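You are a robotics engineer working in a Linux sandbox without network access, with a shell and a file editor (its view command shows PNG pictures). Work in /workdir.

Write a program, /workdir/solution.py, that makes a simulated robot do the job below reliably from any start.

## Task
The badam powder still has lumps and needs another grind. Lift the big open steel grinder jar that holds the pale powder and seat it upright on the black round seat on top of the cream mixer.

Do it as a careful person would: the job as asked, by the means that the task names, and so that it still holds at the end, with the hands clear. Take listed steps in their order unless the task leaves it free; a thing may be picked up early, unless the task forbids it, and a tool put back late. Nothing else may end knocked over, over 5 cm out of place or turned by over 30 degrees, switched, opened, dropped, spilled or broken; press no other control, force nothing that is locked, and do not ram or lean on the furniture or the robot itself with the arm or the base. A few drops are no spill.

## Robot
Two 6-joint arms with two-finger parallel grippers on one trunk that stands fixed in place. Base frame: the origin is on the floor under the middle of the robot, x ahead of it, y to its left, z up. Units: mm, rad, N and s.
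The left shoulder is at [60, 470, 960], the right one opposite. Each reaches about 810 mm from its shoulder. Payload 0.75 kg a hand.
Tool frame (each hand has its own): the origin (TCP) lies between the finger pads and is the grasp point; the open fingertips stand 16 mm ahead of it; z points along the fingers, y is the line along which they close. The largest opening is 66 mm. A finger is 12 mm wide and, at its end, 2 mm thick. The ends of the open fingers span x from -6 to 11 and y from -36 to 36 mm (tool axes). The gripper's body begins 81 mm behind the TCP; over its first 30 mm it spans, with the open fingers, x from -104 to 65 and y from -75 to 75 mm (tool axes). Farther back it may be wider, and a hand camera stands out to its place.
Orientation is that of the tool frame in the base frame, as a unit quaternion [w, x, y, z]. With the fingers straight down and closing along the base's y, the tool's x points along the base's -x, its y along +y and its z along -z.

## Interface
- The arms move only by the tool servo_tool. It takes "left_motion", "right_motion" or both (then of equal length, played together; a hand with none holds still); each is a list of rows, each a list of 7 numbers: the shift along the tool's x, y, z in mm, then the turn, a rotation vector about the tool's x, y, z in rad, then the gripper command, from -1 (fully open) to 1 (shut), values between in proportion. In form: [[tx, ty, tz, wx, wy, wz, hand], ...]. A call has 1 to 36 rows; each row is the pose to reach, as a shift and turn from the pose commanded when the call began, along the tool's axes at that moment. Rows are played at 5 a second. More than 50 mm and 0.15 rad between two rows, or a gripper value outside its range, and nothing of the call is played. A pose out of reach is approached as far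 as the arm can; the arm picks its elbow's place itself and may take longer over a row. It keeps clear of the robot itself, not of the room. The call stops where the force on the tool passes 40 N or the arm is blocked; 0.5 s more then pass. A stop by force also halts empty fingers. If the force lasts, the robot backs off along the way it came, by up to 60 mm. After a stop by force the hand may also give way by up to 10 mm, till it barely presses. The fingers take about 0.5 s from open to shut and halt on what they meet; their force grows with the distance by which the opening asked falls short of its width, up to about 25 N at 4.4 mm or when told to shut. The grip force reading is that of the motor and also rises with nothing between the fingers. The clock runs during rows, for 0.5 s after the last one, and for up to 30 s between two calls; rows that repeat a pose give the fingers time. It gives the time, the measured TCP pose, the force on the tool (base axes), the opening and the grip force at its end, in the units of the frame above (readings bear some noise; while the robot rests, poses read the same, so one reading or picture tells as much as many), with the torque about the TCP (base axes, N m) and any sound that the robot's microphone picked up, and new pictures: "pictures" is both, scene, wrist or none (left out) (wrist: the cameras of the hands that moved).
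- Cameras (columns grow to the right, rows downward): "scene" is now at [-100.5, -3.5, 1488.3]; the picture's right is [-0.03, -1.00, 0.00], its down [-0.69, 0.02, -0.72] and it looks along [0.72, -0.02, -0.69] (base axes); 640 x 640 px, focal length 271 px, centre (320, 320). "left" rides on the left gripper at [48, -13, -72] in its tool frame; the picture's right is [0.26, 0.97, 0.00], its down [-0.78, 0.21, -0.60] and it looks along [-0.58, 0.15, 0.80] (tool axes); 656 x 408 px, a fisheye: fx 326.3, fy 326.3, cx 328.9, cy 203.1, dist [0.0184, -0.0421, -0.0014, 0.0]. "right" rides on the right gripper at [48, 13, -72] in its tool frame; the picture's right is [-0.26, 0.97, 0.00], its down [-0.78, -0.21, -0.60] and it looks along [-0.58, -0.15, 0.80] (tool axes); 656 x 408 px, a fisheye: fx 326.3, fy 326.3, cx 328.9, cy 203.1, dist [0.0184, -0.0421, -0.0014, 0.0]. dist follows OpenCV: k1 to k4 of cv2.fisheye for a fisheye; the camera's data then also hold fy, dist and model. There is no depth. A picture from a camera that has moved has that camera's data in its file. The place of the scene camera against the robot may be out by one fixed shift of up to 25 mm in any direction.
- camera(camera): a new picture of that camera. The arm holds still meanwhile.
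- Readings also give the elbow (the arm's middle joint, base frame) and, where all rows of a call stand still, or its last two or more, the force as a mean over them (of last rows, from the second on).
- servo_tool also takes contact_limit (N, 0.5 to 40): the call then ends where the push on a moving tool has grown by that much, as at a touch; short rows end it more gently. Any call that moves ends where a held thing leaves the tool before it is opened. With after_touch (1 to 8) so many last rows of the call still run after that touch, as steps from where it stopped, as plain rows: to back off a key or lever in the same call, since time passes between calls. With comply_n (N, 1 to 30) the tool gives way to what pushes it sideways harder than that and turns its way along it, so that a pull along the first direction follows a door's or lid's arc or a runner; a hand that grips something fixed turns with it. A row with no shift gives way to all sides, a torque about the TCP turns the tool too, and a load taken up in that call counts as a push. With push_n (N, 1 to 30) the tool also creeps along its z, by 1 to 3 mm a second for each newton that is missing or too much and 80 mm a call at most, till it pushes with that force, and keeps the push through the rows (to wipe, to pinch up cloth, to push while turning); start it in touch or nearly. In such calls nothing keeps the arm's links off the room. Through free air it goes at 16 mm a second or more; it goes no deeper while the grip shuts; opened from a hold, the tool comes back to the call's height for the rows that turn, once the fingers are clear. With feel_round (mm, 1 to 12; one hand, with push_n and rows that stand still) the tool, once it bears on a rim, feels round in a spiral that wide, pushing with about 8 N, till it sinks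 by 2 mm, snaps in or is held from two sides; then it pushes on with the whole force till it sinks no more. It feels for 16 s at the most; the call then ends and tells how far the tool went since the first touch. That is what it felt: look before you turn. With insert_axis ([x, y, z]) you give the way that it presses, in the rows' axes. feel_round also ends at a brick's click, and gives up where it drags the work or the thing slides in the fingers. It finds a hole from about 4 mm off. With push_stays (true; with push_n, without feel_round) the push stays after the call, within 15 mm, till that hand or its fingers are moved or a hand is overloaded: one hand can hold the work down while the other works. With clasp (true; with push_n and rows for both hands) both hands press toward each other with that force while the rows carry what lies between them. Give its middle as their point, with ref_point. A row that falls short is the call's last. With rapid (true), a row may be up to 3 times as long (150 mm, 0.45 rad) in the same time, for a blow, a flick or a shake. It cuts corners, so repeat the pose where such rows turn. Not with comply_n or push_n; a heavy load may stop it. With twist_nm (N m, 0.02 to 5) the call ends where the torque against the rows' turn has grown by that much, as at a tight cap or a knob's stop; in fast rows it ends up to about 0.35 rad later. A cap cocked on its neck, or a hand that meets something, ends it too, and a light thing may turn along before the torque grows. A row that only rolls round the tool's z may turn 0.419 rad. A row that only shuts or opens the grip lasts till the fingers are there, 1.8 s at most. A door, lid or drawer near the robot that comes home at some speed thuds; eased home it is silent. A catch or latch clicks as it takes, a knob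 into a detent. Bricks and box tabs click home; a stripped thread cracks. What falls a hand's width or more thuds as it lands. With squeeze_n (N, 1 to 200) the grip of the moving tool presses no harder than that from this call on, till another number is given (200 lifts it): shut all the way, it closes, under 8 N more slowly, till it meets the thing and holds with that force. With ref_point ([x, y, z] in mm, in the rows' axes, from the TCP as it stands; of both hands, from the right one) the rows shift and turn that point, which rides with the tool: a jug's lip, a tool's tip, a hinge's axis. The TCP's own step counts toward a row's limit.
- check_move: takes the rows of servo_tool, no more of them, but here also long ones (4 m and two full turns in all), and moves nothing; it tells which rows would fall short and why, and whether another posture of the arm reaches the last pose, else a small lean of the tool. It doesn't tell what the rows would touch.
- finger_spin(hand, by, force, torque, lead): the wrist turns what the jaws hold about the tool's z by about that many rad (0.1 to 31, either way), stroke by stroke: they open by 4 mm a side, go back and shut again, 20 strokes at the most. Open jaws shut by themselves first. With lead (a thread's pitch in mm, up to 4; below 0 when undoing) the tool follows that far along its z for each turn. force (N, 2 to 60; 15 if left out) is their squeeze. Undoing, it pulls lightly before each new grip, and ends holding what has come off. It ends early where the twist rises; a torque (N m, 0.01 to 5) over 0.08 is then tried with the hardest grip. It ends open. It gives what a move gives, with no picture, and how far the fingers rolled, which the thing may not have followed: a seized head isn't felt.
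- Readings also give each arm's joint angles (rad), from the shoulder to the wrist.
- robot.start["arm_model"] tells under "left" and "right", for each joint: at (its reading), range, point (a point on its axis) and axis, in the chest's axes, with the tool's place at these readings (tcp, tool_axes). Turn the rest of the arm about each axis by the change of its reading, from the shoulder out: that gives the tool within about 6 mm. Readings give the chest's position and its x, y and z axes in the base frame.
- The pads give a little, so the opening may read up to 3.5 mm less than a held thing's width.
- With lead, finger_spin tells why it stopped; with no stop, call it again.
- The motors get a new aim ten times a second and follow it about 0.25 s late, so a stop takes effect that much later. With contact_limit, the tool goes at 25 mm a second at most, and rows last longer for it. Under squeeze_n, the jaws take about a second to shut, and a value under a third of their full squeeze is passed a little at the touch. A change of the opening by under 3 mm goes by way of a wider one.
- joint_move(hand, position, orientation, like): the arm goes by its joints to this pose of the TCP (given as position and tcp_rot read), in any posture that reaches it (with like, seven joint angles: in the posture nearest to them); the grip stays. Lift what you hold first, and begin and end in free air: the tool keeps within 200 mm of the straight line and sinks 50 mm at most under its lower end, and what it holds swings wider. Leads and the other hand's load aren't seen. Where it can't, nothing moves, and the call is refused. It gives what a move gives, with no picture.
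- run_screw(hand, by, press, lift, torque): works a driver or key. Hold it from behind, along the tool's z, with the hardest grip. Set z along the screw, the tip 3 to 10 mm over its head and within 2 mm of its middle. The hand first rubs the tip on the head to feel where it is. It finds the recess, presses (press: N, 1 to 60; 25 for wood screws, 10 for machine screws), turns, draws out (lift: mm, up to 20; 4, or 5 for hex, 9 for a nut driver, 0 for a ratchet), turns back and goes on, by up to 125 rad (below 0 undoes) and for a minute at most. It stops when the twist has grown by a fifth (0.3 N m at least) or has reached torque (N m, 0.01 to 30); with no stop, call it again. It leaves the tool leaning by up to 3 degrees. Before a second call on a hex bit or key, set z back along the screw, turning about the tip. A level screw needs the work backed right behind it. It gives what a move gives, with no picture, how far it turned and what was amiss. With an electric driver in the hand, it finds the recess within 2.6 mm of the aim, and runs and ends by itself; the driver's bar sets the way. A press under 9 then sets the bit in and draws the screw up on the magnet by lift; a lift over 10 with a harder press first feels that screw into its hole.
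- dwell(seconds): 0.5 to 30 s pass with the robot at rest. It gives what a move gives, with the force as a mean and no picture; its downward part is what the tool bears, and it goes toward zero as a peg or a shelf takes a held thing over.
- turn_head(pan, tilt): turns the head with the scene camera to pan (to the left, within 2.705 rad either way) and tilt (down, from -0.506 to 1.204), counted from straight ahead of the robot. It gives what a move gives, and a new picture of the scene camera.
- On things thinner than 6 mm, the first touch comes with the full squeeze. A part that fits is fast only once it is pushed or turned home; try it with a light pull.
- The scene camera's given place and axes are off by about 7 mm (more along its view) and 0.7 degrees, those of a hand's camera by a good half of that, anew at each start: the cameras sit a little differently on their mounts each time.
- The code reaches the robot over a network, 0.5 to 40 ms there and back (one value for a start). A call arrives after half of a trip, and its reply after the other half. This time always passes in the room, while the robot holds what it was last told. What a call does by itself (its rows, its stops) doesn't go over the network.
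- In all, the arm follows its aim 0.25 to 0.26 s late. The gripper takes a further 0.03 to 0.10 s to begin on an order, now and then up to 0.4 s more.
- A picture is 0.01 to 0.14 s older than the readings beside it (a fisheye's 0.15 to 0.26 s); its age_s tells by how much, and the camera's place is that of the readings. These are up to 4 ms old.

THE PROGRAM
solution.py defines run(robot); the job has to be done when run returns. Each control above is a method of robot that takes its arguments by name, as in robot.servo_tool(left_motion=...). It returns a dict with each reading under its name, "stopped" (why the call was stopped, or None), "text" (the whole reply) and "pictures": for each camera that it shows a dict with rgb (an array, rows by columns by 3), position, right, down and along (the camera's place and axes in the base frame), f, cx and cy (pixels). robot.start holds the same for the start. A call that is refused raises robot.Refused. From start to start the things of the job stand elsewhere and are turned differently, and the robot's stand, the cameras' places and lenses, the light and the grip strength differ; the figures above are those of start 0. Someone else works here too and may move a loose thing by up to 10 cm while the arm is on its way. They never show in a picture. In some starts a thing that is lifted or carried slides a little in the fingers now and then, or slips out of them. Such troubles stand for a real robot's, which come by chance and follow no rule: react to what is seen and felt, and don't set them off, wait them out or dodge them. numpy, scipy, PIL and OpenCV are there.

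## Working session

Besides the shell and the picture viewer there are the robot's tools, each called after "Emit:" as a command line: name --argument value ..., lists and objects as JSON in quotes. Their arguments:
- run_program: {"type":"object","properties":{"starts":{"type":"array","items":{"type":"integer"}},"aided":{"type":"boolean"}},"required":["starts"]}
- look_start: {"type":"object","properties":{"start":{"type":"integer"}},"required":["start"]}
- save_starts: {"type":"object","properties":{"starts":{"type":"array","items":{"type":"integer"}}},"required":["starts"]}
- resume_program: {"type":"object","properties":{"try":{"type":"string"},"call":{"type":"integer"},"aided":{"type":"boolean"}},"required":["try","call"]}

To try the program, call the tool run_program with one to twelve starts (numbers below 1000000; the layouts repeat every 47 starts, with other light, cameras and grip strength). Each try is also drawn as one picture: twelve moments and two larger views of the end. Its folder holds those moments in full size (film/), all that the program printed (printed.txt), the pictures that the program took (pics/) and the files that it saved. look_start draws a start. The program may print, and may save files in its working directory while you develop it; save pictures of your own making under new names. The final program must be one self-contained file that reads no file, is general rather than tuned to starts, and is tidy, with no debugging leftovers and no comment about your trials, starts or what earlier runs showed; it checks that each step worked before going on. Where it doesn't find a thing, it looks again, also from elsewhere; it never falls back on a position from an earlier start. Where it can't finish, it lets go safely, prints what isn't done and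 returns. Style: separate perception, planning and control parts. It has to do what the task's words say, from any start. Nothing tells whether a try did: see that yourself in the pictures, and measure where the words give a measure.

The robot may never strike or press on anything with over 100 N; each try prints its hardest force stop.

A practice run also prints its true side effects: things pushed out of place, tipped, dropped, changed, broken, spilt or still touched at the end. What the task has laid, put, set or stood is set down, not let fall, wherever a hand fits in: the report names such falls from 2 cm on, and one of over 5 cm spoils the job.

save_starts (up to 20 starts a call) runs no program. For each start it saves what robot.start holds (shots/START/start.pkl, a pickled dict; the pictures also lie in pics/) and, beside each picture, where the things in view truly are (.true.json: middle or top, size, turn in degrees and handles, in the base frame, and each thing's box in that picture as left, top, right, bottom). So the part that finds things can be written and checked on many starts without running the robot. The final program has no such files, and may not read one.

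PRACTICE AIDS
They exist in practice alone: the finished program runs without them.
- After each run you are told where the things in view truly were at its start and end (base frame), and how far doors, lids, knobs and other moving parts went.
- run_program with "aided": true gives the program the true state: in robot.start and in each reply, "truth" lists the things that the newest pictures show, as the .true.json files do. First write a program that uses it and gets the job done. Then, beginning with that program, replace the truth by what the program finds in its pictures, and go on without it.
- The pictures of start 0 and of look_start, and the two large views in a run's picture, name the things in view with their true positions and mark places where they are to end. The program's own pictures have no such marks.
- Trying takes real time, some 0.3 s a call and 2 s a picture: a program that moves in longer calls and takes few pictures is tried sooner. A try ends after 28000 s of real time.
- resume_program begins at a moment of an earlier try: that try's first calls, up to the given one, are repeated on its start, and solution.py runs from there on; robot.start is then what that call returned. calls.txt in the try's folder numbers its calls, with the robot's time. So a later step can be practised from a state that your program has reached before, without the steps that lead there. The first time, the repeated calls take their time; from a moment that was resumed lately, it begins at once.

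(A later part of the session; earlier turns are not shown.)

Emit:
run_program --starts '[30,31,32,33,34,35,36,37,38,39]' --aided false

```text
start 30: the program ran to its end; ended at 161 s after 72 calls; force stops 0; side effects: none; picture: runs/039_start30/film.png
truly, at the start (base frame, mm): big grinder jar middle [462.0, -112.0, 833.0], turned -8.0 degrees; mixer jar seat top [530.0, 220.0, 910.0], turned 90.0 degrees; mixer seat pin middle [462.0, 220.0, 910.0], slid to -0.0 (shut 0.0, open 3.0); mixer motor coupler middle [530.0, 220.0, 932.0], turned to -0.0 degrees (shut 0.0, open 360.0); mixer grinder middle [532.0, 220.0, 847.0], turned 90.0 degrees; flour sieve middle [365.0, -285.0, 784.0], turned 90.0 degrees
truly, at the end (base frame, mm): big grinder jar middle [557.0, 222.0, 983.0], turned 4.0 degrees; mixer jar seat top [530.0, 220.0, 910.0], turned 90.0 degrees; mixer seat pin middle [462.0, 220.0, 907.0], slid to 3.0 (shut 0.0, open 3.0); steel milk jug middle [366.0, -441.0, 828.0], turned -120.0 degrees; mixer motor coupler middle [530.0, 220.0, 932.0], turned to 0.0 degrees (shut 0.0, open 360.0); flour sieve middle [365.0, -285.0, 784.0], turned 90.0 degrees; mixer grinder plug middle [500.0, 608.0, 930.0], turned 0.0 degrees; spice pot lid middle [355.0, -610.0, 844.0], turned 90.0 degrees; mixer grinder cord middle [451.0, 468.0, 784.0]; mixer grinder middle [532.0, 220.0, 847.0], turned 90.0 degrees; spice pot middle [355.0, -610.0, 804.0], turned 90.0 degrees; socket switch middle [600.0, 610.0, 930.0], turned to 9.0 degrees (shut -9.0, open 9.0); storage jar lid middle [360.0, -720.0, 879.0], turned 95.0 degrees
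truly, parts that move: mixer seat pin slides from 0 (shut) to 3 (open) mm: -0 at the start, -0 to 3 on the way, 3 at the end; mixer motor coupler turns from 0 (shut) to 360 (open) degrees: -0 at the start, -0 to -0 on the way, 0 at the end; socket switch turns from -9 (shut) to 9 (open) degrees: 9 at the start, 9 to 9 on the way, 9 at the end; dial turns from 0 (shut) to 355 (open) degrees: 0 at the start, 0 to 0 on the way, 0 at the end
Starting over: the jar slid in the fingers.
The jar is seated on the mixer.

start 31: the program ran to its end; ended at 119 s after 52 calls; force stops 0; side effects: none; picture: runs/039_start31/film.png
truly, at the start (base frame, mm): big grinder jar middle [463.0, -28.0, 833.0], turned 166.0 degrees; mixer jar seat top [530.0, 270.0, 910.0], turned 90.0 degrees; mixer seat pin middle [462.0, 270.0, 910.0], slid to -0.0 (shut 0.0, open 3.0); mixer motor coupler middle [530.0, 270.0, 932.0], turned to -0.0 degrees (shut 0.0, open 360.0); spice pot lid middle [355.0, -560.0, 844.0], turned 90.0 degrees; storage jar lid middle [360.0, -670.0, 879.0], turned 95.0 degrees; steel milk jug middle [366.0, -391.0, 828.0], turned -120.0 degrees; mixer grinder middle [532.0, 270.0, 847.0], turned 90.0 degrees; spice pot middle [355.0, -560.0, 804.0], turned 90.0 degrees; storage jar middle [360.0, -670.0, 821.0], turned 95.0 degrees; storage jar lid middle [365.0, -800.0, 879.0], turned 105.0 degrees; cardamom bowl middle [475.0, -565.0, 774.0], turned 90.0 degrees
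truly, at the end (base frame, mm): big grinder jar middle [505.0, 256.0, 983.0], turned -154.0 degrees; big grinder jar lid pin middle [447.0, 230.0, 1053.0], slid to -0.0 (shut 0.0, open 3.0); steel milk jug middle [366.0, -391.0, 828.0], turned -120.0 degrees; mixer motor coupler middle [530.0, 270.0, 932.0], turned to 0.0 degrees (shut 0.0, open 360.0); spice pot lid middle [355.0, -560.0, 844.0], turned 90.0 degrees; flour sieve middle [365.0, -235.0, 784.0], turned 90.0 degrees; mixer grinder middle [532.0, 270.0, 847.0], turned 90.0 degrees; spice pot middle [355.0, -560.0, 804.0], turned 90.0 degrees; storage jar lid middle [360.0, -670.0, 879.0], turned 95.0 degrees; mixer grinder cord middle [451.0, 518.0, 784.0]; mixer grinder plug middle [500.0, 658.0, 930.0], turned 0.0 degrees; cardamom bowl middle [475.0, -565.0, 774.0], turned 90.0 degrees; storage jar middle [360.0, -670.0, 821.0], turned 95.0 degrees
truly, parts that move: mixer seat pin slides from 0 (shut) to 3 (open) mm: -0 at the start, -0 to -0 on the way, -0 at the end; mixer motor coupler turns from 0 (shut) to 360 (open) degrees: -0 at the start, -0 to -0 on the way, 0 at the end; big grinder jar lid pin slides from 0 (shut) to 3 (open) mm: -0 at the start, -0 to -0 on the way, -0 at the end; dial turns from 0 (shut) to 355 (open) degrees: 0 at the start, 0 to 0 on the way, 0 at the end; socket switch turns from -9 (shut) to 9 (open) degrees: 9 at the start, 9 to 9 on the way, 9 at the end
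The jar is seated on the mixer.

start 32: the program ran to its end; ended at 87 s after 40 calls; force stops 0; side effects: none; picture: runs/039_start32/film.png
truly, at the start (base frame, mm): big grinder jar middle [545.0, 15.0, 833.0], turned -11.0 degrees; mixer jar seat top [530.0, 270.0, 910.0], turned 90.0 degrees; mixer seat pin middle [462.0, 270.0, 910.0], slid to -0.0 (shut 0.0, open 3.0); mixer motor coupler middle [530.0, 270.0, 932.0], turned to -0.0 degrees (shut 0.0, open 360.0); mixer grinder middle [532.0, 270.0, 847.0], turned 90.0 degrees; flour sieve middle [365.0, -235.0, 784.0], turned 90.0 degrees; mixer grinder cord middle [451.0, 518.0, 784.0]
truly, at the end (base frame, mm): big grinder jar middle [556.0, 276.0, 983.0], turned 16.0 degrees; mixer jar seat top [530.0, 270.0, 910.0], turned 90.0 degrees; mixer seat pin middle [462.0, 270.0, 907.0], slid to 3.0 (shut 0.0, open 3.0); steel milk jug middle [366.0, -391.0, 828.0], turned -120.0 degrees; mixer motor coupler middle [530.0, 270.0, 932.0], turned to -0.0 degrees (shut 0.0, open 360.0); spice pot lid middle [355.0, -560.0, 844.0], turned 90.0 degrees; flour sieve middle [365.0, -235.0, 784.0], turned 90.0 degrees; mixer grinder middle [532.0, 270.0, 847.0], turned 90.0 degrees; spice pot middle [355.0, -560.0, 804.0], turned 90.0 degrees; mixer grinder cord middle [451.0, 518.0, 784.0]; storage jar lid middle [360.0, -670.0, 879.0], turned 95.0 degrees; mixer grinder plug middle [500.0, 658.0, 930.0], turned 0.0 degrees; cardamom bowl middle [475.0, -565.0, 774.0], turned 90.0 degrees; storage jar middle [360.0, -670.0, 821.0], turned 95.0 degrees
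truly, parts that move: mixer seat pin slides from 0 (shut) to 3 (open) mm: -0 at the start, -0 to 3 on the way, 3 at the end; mixer motor coupler turns from 0 (shut) to 360 (open) degrees: -0 at the start, -0 to -0 on the way, -0 at the end; dial turns from 0 (shut) to 355 (open) degrees: 0 at the start, 0 to 0 on the way, 0 at the end; socket switch turns from -9 (shut) to 9 (open) degrees: 9 at the start, 9 to 9 on the way, 9 at the end
The jar is seated on the mixer.

start 33: the program ran to its end; ended at 332 s after 156 calls; force stops 0; side effects: none; picture: runs/039_start33/film.png
truly, at the start (base frame, mm): big grinder jar middle [677.0, -147.0, 833.0], turned -19.0 degrees; mixer jar seat top [580.0, 220.0, 910.0], turned 90.0 degrees; storage jar lid middle [410.0, -720.0, 879.0], turned 95.0 degrees; spice pot lid middle [405.0, -610.0, 844.0], turned 90.0 degrees; storage jar lid middle [415.0, -850.0, 879.0], turned 105.0 degrees; storage jar middle [410.0, -720.0, 821.0], turned 95.0 degrees; spice pot middle [405.0, -610.0, 804.0], turned 90.0 degrees; storage jar middle [415.0, -850.0, 821.0], turned 105.0 degrees; steel milk jug middle [416.0, -441.0, 828.0], turned -120.0 degrees; cardamom bowl middle [525.0, -615.0, 774.0], turned 90.0 degrees; mixer motor coupler middle [580.0, 220.0, 932.0], turned to -0.0 degrees (shut 0.0, open 360.0); pistachio bowl middle [560.0, -720.0, 777.0], turned 90.0 degrees; husk bowl middle [565.0, -825.0, 774.0], turned 90.0 degrees; almond bowl middle [635.0, -620.0, 783.0], turned 90.0 degrees; mixer grinder middle [582.0, 220.0, 847.0], turned 90.0 degrees; steel mixing bowl middle [555.0, -950.0, 798.0], turned 90.0 degrees
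truly, at the end (base frame, mm): big grinder jar middle [602.0, 203.0, 983.0], turned -37.0 degrees; steel milk jug middle [416.0, -441.0, 828.0], turned -120.0 degrees; mixer seat pin middle [512.0, 220.0, 907.0], slid to 3.0 (shut 0.0, open 3.0); flour sieve middle [415.0, -285.0, 784.0], turned 90.0 degrees; mixer motor coupler middle [580.0, 220.0, 932.0], turned to 12.3 degrees (shut 0.0, open 360.0); spice pot lid middle [405.0, -610.0, 844.0], turned 90.0 degrees; mixer grinder cord middle [501.0, 468.0, 784.0]; spice pot middle [405.0, -610.0, 804.0], turned 90.0 degrees; mixer grinder middle [582.0, 220.0, 847.0], turned 90.0 degrees; storage jar lid middle [410.0, -720.0, 879.0], turned 95.0 degrees
truly, parts that move: mixer motor coupler turns from 0 (shut) to 360 (open) degrees: -0 at the start, -0 to 15.9 on the way, 12.3 at the end; mixer seat pin slides from 0 (shut) to 3 (open) mm: -0 at the start, -0 to 3 on the way, 3 at the end; big grinder jar lid pin slides from 0 (shut) to 3 (open) mm: -0 at the start, -0 to -0 on the way, -0 at the end; mixer speed dial turns from 0 (shut) to 120 (open) degrees: 0 at the start, 0 to 0 on the way, 0 at the end; socket switch turns from -9 (shut) to 9 (open) degrees: 9 at the start, 9 to 9 on the way, 9 at the end; dial turns from 0 (shut) to 355 (open) degrees: 0 at the start, 0 to 0 on the way, 0 at the end
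Starting over: the jar slid in the fingers.
Starting over: the jar left the fingers.
Starting over: the jar left the fingers.
The jar is seated on the mixer.

start 34: the program ran to its end; ended at 122 s after 52 calls; force stops 0; side effects: none; picture: runs/039_start34/film.png
truly, at the start (base frame, mm): big grinder jar middle [455.0, -27.0, 833.0], turned 133.0 degrees; mixer jar seat top [530.0, 270.0, 910.0], turned 90.0 degrees; mixer motor coupler middle [530.0, 270.0, 932.0], turned to -0.0 degrees (shut 0.0, open 360.0); flour sieve middle [365.0, -235.0, 784.0], turned 90.0 degrees; mixer grinder middle [532.0, 270.0, 847.0], turned 90.0 degrees
truly, at the end (base frame, mm): big grinder jar middle [505.0, 263.0, 983.0], turned -168.0 degrees; mixer jar seat top [530.0, 270.0, 910.0], turned 90.0 degrees; big grinder jar lid pin middle [442.0, 251.0, 1053.0], slid to -0.0 (shut 0.0, open 3.0); mixer seat pin middle [462.0, 270.0, 907.0], slid to 3.0 (shut 0.0, open 3.0); steel milk jug middle [366.0, -391.0, 828.0], turned -120.0 degrees; mixer motor coupler middle [530.0, 270.0, 932.0], turned to -0.0 degrees (shut 0.0, open 360.0); spice pot lid middle [355.0, -560.0, 844.0], turned 90.0 degrees; flour sieve middle [365.0, -235.0, 784.0], turned 90.0 degrees; mixer grinder middle [532.0, 270.0, 847.0], turned 90.0 degrees; spice pot middle [355.0, -560.0, 804.0], turned 90.0 degrees; storage jar lid middle [360.0, -670.0, 879.0], turned 95.0 degrees; mixer grinder cord middle [451.0, 518.0, 784.0]; mixer grinder plug middle [500.0, 658.0, 930.0], turned 0.0 degrees; cardamom bowl middle [475.0, -565.0, 774.0], turned 90.0 degrees; storage jar middle [360.0, -670.0, 821.0], turned 95.0 degrees
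truly, parts that move: mixer motor coupler turns from 0 (shut) to 360 (open) degrees: -0 at the start, -0 to -0 on the way, -0 at the end; mixer seat pin slides from 0 (shut) to 3 (open) mm: -0 at the start, -0 to 3 on the way, 3 at the end; big grinder jar lid pin slides from 0 (shut) to 3 (open) mm: -0 at the start, -0 to -0 on the way, -0 at the end; dial turns from 0 (shut) to 355 (open) degrees: 0 at the start, 0 to 0 on the way, 0 at the end; socket switch turns from -9 (shut) to 9 (open) degrees: 9 at the start, 9 to 9 on the way, 9 at the end
The jar is seated on the mixer.

start 35: the program ran to its end; ended at 172 s after 80 calls; force stops 0; side effects: none; picture: runs/039_start35/film.png
truly, at the start (base frame, mm): big grinder jar middle [462.0, -5.0, 833.0], turned -76.0 degrees; mixer jar seat top [580.0, 270.0, 910.0], turned 90.0 degrees; mixer seat pin middle [512.0, 270.0, 910.0], slid to -0.0 (shut 0.0, open 3.0); spice pot lid middle [405.0, -560.0, 844.0], turned 90.0 degrees; mixer motor coupler middle [580.0, 270.0, 932.0], turned to -0.0 degrees (shut 0.0, open 360.0); storage jar lid middle [410.0, -670.0, 879.0], turned 95.0 degrees; steel milk jug middle [416.0, -391.0, 828.0], turned -120.0 degrees; spice pot middle [405.0, -560.0, 804.0], turned 90.0 degrees; mixer grinder middle [582.0, 270.0, 847.0], turned 90.0 degrees; storage jar middle [410.0, -670.0, 821.0], turned 95.0 degrees; storage jar lid middle [415.0, -800.0, 879.0], turned 105.0 degrees
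truly, at the end (base frame, mm): big grinder jar middle [595.0, 247.0, 983.0], turned -55.0 degrees; mixer seat pin middle [512.0, 270.0, 907.0], slid to 3.0 (shut 0.0, open 3.0); steel milk jug middle [416.0, -391.0, 828.0], turned -120.0 degrees; mixer motor coupler middle [580.0, 270.0, 932.0], turned to -7.3 degrees (shut 0.0, open 360.0); spice pot lid middle [405.0, -560.0, 844.0], turned 90.0 degrees; flour sieve middle [415.0, -235.0, 784.0], turned 90.0 degrees; big grinder jar lid pin middle [630.0, 193.0, 1053.0], slid to -0.0 (shut 0.0, open 3.0); spice pot middle [405.0, -560.0, 804.0], turned 90.0 degrees; mixer grinder middle [582.0, 270.0, 847.0], turned 90.0 degrees; storage jar lid middle [410.0, -670.0, 879.0], turned 95.0 degrees; mixer grinder cord middle [501.0, 518.0, 784.0]; mixer grinder plug middle [550.0, 658.0, 930.0], turned 0.0 degrees
truly, parts that move: mixer seat pin slides from 0 (shut) to 3 (open) mm: -0 at the start, -0 to 3 on the way, 3 at the end; mixer motor coupler turns from 0 (shut) to 360 (open) degrees: -0 at the start, -12.5 to -0 on the way, -7.3 at the end; mixer speed dial turns from 0 (shut) to 120 (open) degrees: 0 at the start, 0 to 0 on the way, 0 at the end; big grinder jar lid pin slides from 0 (shut) to 3 (open) mm: -0 at the start, -0 to -0 on the way, -0 at the end; socket switch turns from -9 (shut) to 9 (open) degrees: 9 at the start, 9 to 9 on the way, 9 at the end; dial turns from 0 (shut) to 355 (open) degrees: 0 at the start, 0 to 0 on the way, 0 at the end
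Starting over: the jar slid in the fingers.
The jar is seated on the mixer.

start 36: the program ran to its end; ended at 83 s after 37 calls; force stops 0; side effects: none; picture: runs/039_start36/film.png
truly, at the start (base frame, mm): big grinder jar middle [482.0, 21.0, 833.0], turned -16.0 degrees; mixer jar seat top [530.0, 270.0, 910.0], turned 90.0 degrees; mixer seat pin middle [462.0, 270.0, 910.0], slid to -0.0 (shut 0.0, open 3.0); spice pot lid middle [355.0, -560.0, 844.0], turned 90.0 degrees; mixer motor coupler middle [530.0, 270.0, 932.0], turned to -0.0 degrees (shut 0.0, open 360.0); storage jar lid middle [360.0, -670.0, 879.0], turned 95.0 degrees; steel milk jug middle [366.0, -391.0, 828.0], turned -120.0 degrees; spice pot middle [355.0, -560.0, 804.0], turned 90.0 degrees; storage jar middle [360.0, -670.0, 821.0], turned 95.0 degrees; mixer grinder middle [532.0, 270.0, 847.0], turned 90.0 degrees; storage jar lid middle [365.0, -800.0, 879.0], turned 105.0 degrees; cardamom bowl middle [475.0, -565.0, 774.0], turned 90.0 degrees
truly, at the end (base frame, mm): big grinder jar middle [555.0, 275.0, 983.0], turned 14.0 degrees; mixer jar seat top [530.0, 270.0, 910.0], turned 90.0 degrees; mixer seat pin middle [462.0, 270.0, 907.0], slid to 3.0 (shut 0.0, open 3.0); steel milk jug middle [366.0, -391.0, 828.0], turned -120.0 degrees; spice pot lid middle [355.0, -560.0, 844.0], turned 90.0 degrees; flour sieve middle [365.0, -235.0, 784.0], turned 90.0 degrees; mixer grinder middle [532.0, 270.0, 847.0], turned 90.0 degrees; spice pot middle [355.0, -560.0, 804.0], turned 90.0 degrees; storage jar lid middle [360.0, -670.0, 879.0], turned 95.0 degrees; mixer grinder cord middle [451.0, 518.0, 784.0]; mixer grinder plug middle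 [500.0, 658.0, 930.0], turned 0.0 degrees; cardamom bowl middle [475.0, -565.0, 774.0], turned 90.0 degrees; storage jar middle [360.0, -670.0, 821.0], turned 95.0 degrees
truly, parts that move: mixer seat pin slides from 0 (shut) to 3 (open) mm: -0 at the start, -0 to 3 on the way, 3 at the end; mixer motor coupler turns from 0 (shut) to 360 (open) degrees: -0 at the start, -0 to -0 on the way, 0 at the end; dial turns from 0 (shut) to 355 (open) degrees: 0 at the start, 0 to 0 on the way, 0 at the end; socket switch turns from -9 (shut) to 9 (open) degrees: 9 at the start, 9 to 9 on the way, 9 at the end
The jar is seated on the mixer.

start 37: the program ran to its end; ended at 164 s after 76 calls; force stops 0; side effects: none; picture: runs/039_start37/film.png
truly, at the start (base frame, mm): big grinder jar middle [523.0, -58.0, 833.0], turned -112.0 degrees; mixer jar seat top [530.0, 220.0, 910.0], turned 90.0 degrees; mixer seat pin middle [462.0, 220.0, 910.0], slid to -0.0 (shut 0.0, open 3.0); mixer motor coupler middle [530.0, 220.0, 932.0], turned to -0.0 degrees (shut 0.0, open 360.0); mixer grinder middle [532.0, 220.0, 847.0], turned 90.0 degrees; flour sieve middle [365.0, -285.0, 784.0], turned 90.0 degrees
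truly, at the end (base frame, mm): big grinder jar middle [528.0, 192.0, 983.0], turned -99.0 degrees; mixer seat pin middle [462.0, 220.0, 907.0], slid to 3.0 (shut 0.0, open 3.0); steel milk jug middle [366.0, -441.0, 828.0], turned -120.0 degrees; big grinder jar lid pin middle [516.0, 129.0, 1053.0], slid to -0.0 (shut 0.0, open 3.0); mixer motor coupler middle [530.0, 220.0, 932.0], turned to 0.0 degrees (shut 0.0, open 360.0); flour sieve middle [365.0, -285.0, 784.0], turned 90.0 degrees; mixer grinder plug middle [500.0, 608.0, 930.0], turned 0.0 degrees; spice pot lid middle [355.0, -610.0, 844.0], turned 90.0 degrees; mixer grinder cord middle [451.0, 468.0, 784.0]; mixer grinder middle [532.0, 220.0, 847.0], turned 90.0 degrees; spice pot middle [355.0, -610.0, 804.0], turned 90.0 degrees; storage jar lid middle [360.0, -720.0, 879.0], turned 95.0 degrees
truly, parts that move: mixer seat pin slides from 0 (shut) to 3 (open) mm: -0 at the start, -0 to 3 on the way, 3 at the end; mixer motor coupler turns from 0 (shut) to 360 (open) degrees: -0 at the start, -0 to -0 on the way, 0 at the end; socket switch turns from -9 (shut) to 9 (open) degrees: 9 at the start, 9 to 9 on the way, 9 at the end; big grinder jar lid pin slides from 0 (shut) to 3 (open) mm: -0 at the start, -0 to -0 on the way, -0 at the end; dial turns from 0 (shut) to 355 (open) degrees: 0 at the start, 0 to 0 on the way, 0 at the end
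Starting over: the jar slid in the fingers.
The jar is seated on the mixer.

start 38: the program ran to its end; ended at 167 s after 74 calls; force stops 0; side effects: none; picture: runs/039_start38/film.png
truly, at the start (base frame, mm): big grinder jar middle [484.0, -33.0, 833.0], turned 64.0 degrees; mixer jar seat top [580.0, 220.0, 910.0], turned 90.0 degrees; mixer seat pin middle [512.0, 220.0, 910.0], slid to -0.0 (shut 0.0, open 3.0); mixer motor coupler middle [580.0, 220.0, 932.0], turned to -0.0 degrees (shut 0.0, open 360.0); mixer grinder middle [582.0, 220.0, 847.0], turned 90.0 degrees; flour sieve middle [415.0, -285.0, 784.0], turned 90.0 degrees
truly, at the end (base frame, mm): big grinder jar middle [585.0, 246.0, 983.0], turned 78.0 degrees; mixer seat pin middle [512.0, 220.0, 907.0], slid to 3.0 (shut 0.0, open 3.0); steel milk jug middle [416.0, -441.0, 828.0], turned -120.0 degrees; flour sieve middle [415.0, -285.0, 784.0], turned 90.0 degrees; mixer motor coupler middle [580.0, 220.0, 932.0], turned to -0.0 degrees (shut 0.0, open 360.0); spice pot lid middle [405.0, -610.0, 844.0], turned 90.0 degrees; mixer grinder plug middle [550.0, 608.0, 930.0], turned 0.0 degrees; mixer grinder cord middle [501.0, 468.0, 784.0]; spice pot middle [405.0, -610.0, 804.0], turned 90.0 degrees; mixer grinder middle [582.0, 220.0, 847.0], turned 90.0 degrees; storage jar lid middle [410.0, -720.0, 879.0], turned 95.0 degrees
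truly, parts that move: mixer seat pin slides from 0 (shut) to 3 (open) mm: -0 at the start, -0 to 3 on the way, 3 at the end; mixer motor coupler turns from 0 (shut) to 360 (open) degrees: -0 at the start, -0 to -0 on the way, -0 at the end; big grinder jar lid pin slides from 0 (shut) to 3 (open) mm: -0 at the start, -0 to -0 on the way, -0 at the end; socket switch turns from -9 (shut) to 9 (open) degrees: 9 at the start, 9 to 9 on the way, 9 at the end; dial turns from 0 (shut) to 355 (open) degrees: 0 at the start, 0 to 0 on the way, 0 at the end
Starting over: the jar slid in the fingers.
The jar is seated on the mixer.

start 39: the program ran to its end; ended at 121 s after 53 calls; force stops 0; side effects: none; picture: runs/039_start39/film.png
truly, at the start (base frame, mm): big grinder jar middle [536.0, -83.0, 833.0], turned 19.0 degrees; mixer jar seat top [530.0, 220.0, 910.0], turned 90.0 degrees; mixer seat pin middle [462.0, 220.0, 910.0], slid to -0.0 (shut 0.0, open 3.0); mixer motor coupler middle [530.0, 220.0, 932.0], turned to -0.0 degrees (shut 0.0, open 360.0); mixer grinder middle [532.0, 220.0, 847.0], turned 90.0 degrees; flour sieve middle [365.0, -285.0, 784.0], turned 90.0 degrees
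truly, at the end (base frame, mm): big grinder jar middle [555.0, 231.0, 983.0], turned 22.0 degrees; mixer jar seat top [530.0, 220.0, 910.0], turned 90.0 degrees; mixer seat pin middle [462.0, 220.0, 907.0], slid to 3.0 (shut 0.0, open 3.0); steel milk jug middle [366.0, -441.0, 828.0], turned -120.0 degrees; mixer motor coupler middle [530.0, 220.0, 932.0], turned to 0.0 degrees (shut 0.0, open 360.0); flour sieve middle [365.0, -285.0, 784.0], turned 90.0 degrees; mixer grinder plug middle [500.0, 608.0, 930.0], turned 0.0 degrees; spice pot lid middle [355.0, -610.0, 844.0], turned 90.0 degrees; mixer grinder cord middle [451.0, 468.0, 784.0]; mixer grinder middle [532.0, 220.0, 847.0], turned 90.0 degrees; spice pot middle [355.0, -610.0, 804.0], turned 90.0 degrees; storage jar lid middle [360.0, -720.0, 879.0], turned 95.0 degrees; socket switch middle [600.0, 610.0, 930.0], turned to 9.0 degrees (shut -9.0, open 9.0)
truly, parts that move: mixer seat pin slides from 0 (shut) to 3 (open) mm: -0 at the start, -0 to 3 on the way, 3 at the end; mixer motor coupler turns from 0 (shut) to 360 (open) degrees: -0 at the start, -0 to -0 on the way, 0 at the end; socket switch turns from -9 (shut) to 9 (open) degrees: 9 at the start, 9 to 9 on the way, 9 at the end; dial turns from 0 (shut) to 355 (open) degrees: 0 at the start, 0 to 0 on the way, 0 at the end
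The jar is seated on the mixer.
```

```bash
cd /workdir && cmp solution.py dev/final_v2.py && echo same && wc -l solution.py && ls runs | tail -15 && ls runs/039_start33 && tail -40 runs/039_start33/printed.txt
```

```text
same
1217 solution.py
035_start74
036_start68
037_start68
038_start21
038_start68
039_start30
039_start31
039_start32
039_start33
039_start34
039_start35
039_start36
039_start37
039_start38
039_start39
calls.txt
film
film.png
pics
printed.txt
solution.py
Starting over: the jar slid in the fingers.
Starting over: the jar left the fingers.
Starting over: the jar left the fingers.
The jar is seated on the mixer.
```

View /workdir/runs/039_start33/film.png

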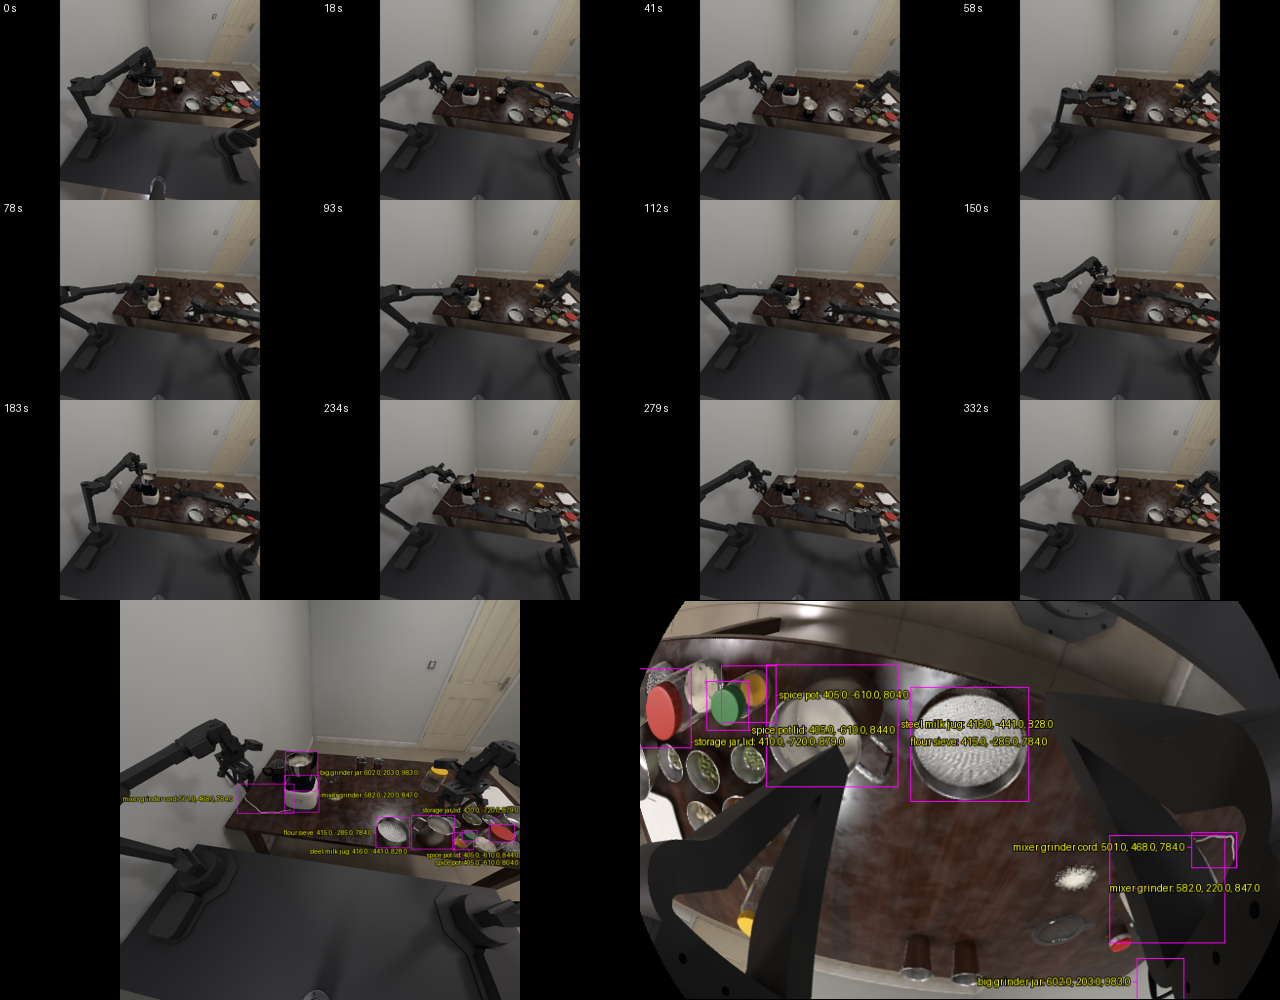

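```bash
cd /workdir && ls runs/039_start33/film && for s in 30 31 32 33 34 35 36 37 38 39; do cmp -s solution.py runs/039_start$s/solution.py && echo -n "$s same: "; tr '\n' '|' < runs/039_start$s/printed.txt; echo; done
python3 - <<'E'
from PIL import Image
import glob
f=sorted(glob.glob('/workdir/runs/039_start33/film/*.png'))
f=[x for x in f if Image.open(x).size==(640,640)]
print(f[0],f[-1])
W=Image.new('RGB',(1440,720))
for i,x in enumerate((f[0],f[-1])):
    W.paste(Image.open(x).convert('RGB').crop((220,190,460,430)).resize((720,720),Image.LANCZOS),(720*i,0))
W.save('/workdir/dev/s33_first_last.png')
E
```

```text
00_0s.png
01_18s.png
02_41s.png
03_58s.png
04_78s.png
05_93s.png
06_112s.png
07_150s.png
08_183s.png
09_234s.png
10_279s.png
11_332s.png
30 same: Starting over: the jar slid in the fingers.|The jar is seated on the mixer.|
31 same: The jar is seated on the mixer.|
32 same: The jar is seated on the mixer.|
33 same: Starting over: the jar slid in the fingers.|Starting over: the jar left the fingers.|Starting over: the jar left the fingers.|The jar is seated on the mixer.|
34 same: The jar is seated on the mixer.|
35 same: Starting over: the jar slid in the fingers.|The jar is seated on the mixer.|
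36 same: The jar is seated on the mixer.|
37 same: Starting over: the jar slid in the fingers.|The jar is seated on the mixer.|
38 same: Starting over: the jar slid in the fingers.|The jar is seated on the mixer.|
39 same: The jar is seated on the mixer.|Traceback (most recent call last):
  File "<stdin>", line 5, in <module>
IndexError: list index out of range
```

View /workdir/dev/s33_first_last.png

```text
The path /workdir/dev/s33_first_last.png does not exist. Please provide a valid path.
```

```bash
cd /workdir && python3 - <<'E'
from PIL import Image
import glob
f=sorted(glob.glob('/workdir/runs/039_start33/film/*.png'))
W=Image.new('RGB',(1440,720))
for i,x in enumerate((f[0],f[-1])):
    im=Image.open(x).convert('RGB'); w,h=im.size; print(x,im.size)
    W.paste(im.crop((int(.33*w),int(.28*h),int(.73*w),int(.68*h))).resize((720,720),Image.LANCZOS),(720*i,0))
W.save('/workdir/dev/s33_first_last.png')
E
```

```text
/workdir/runs/039_start33/film/00_0s.png (640, 400)
/workdir/runs/039_start33/film/11_332s.png (640, 400)
```

View /workdir/dev/s33_first_last.png

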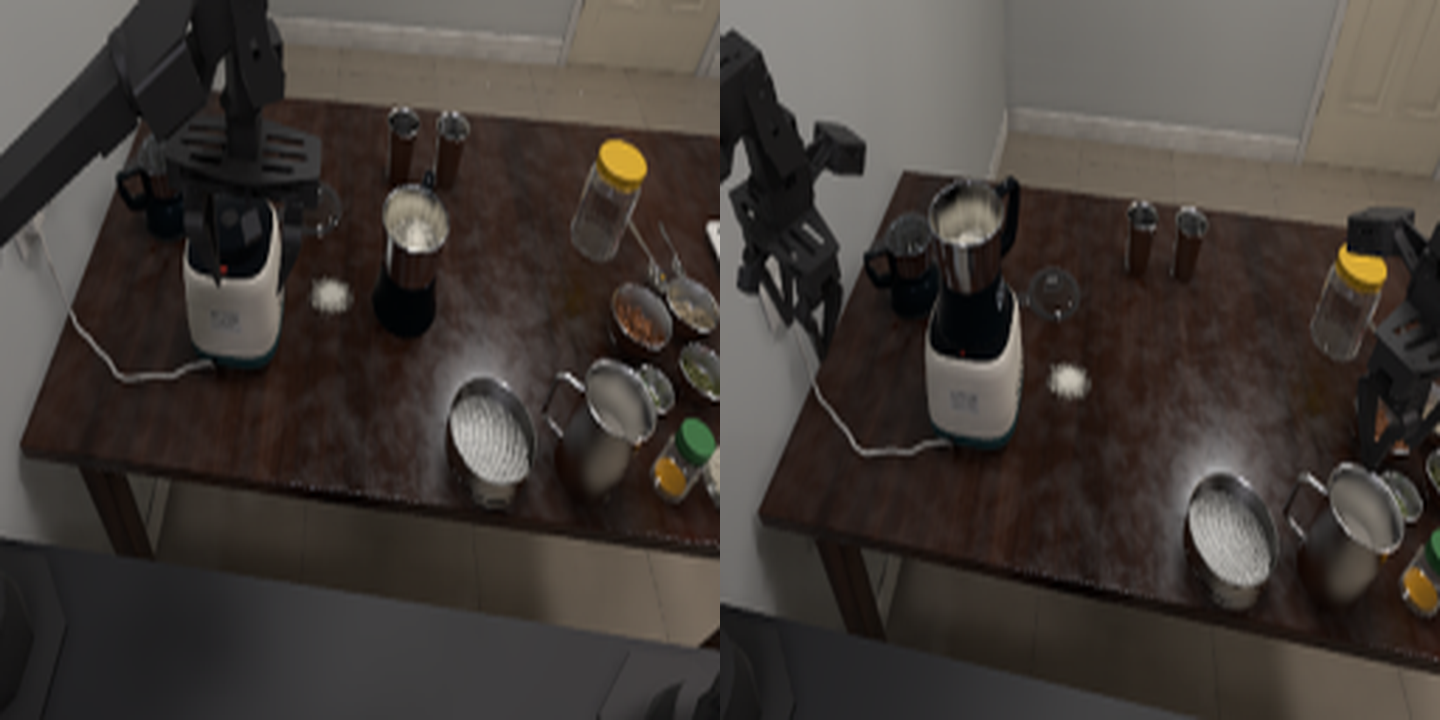

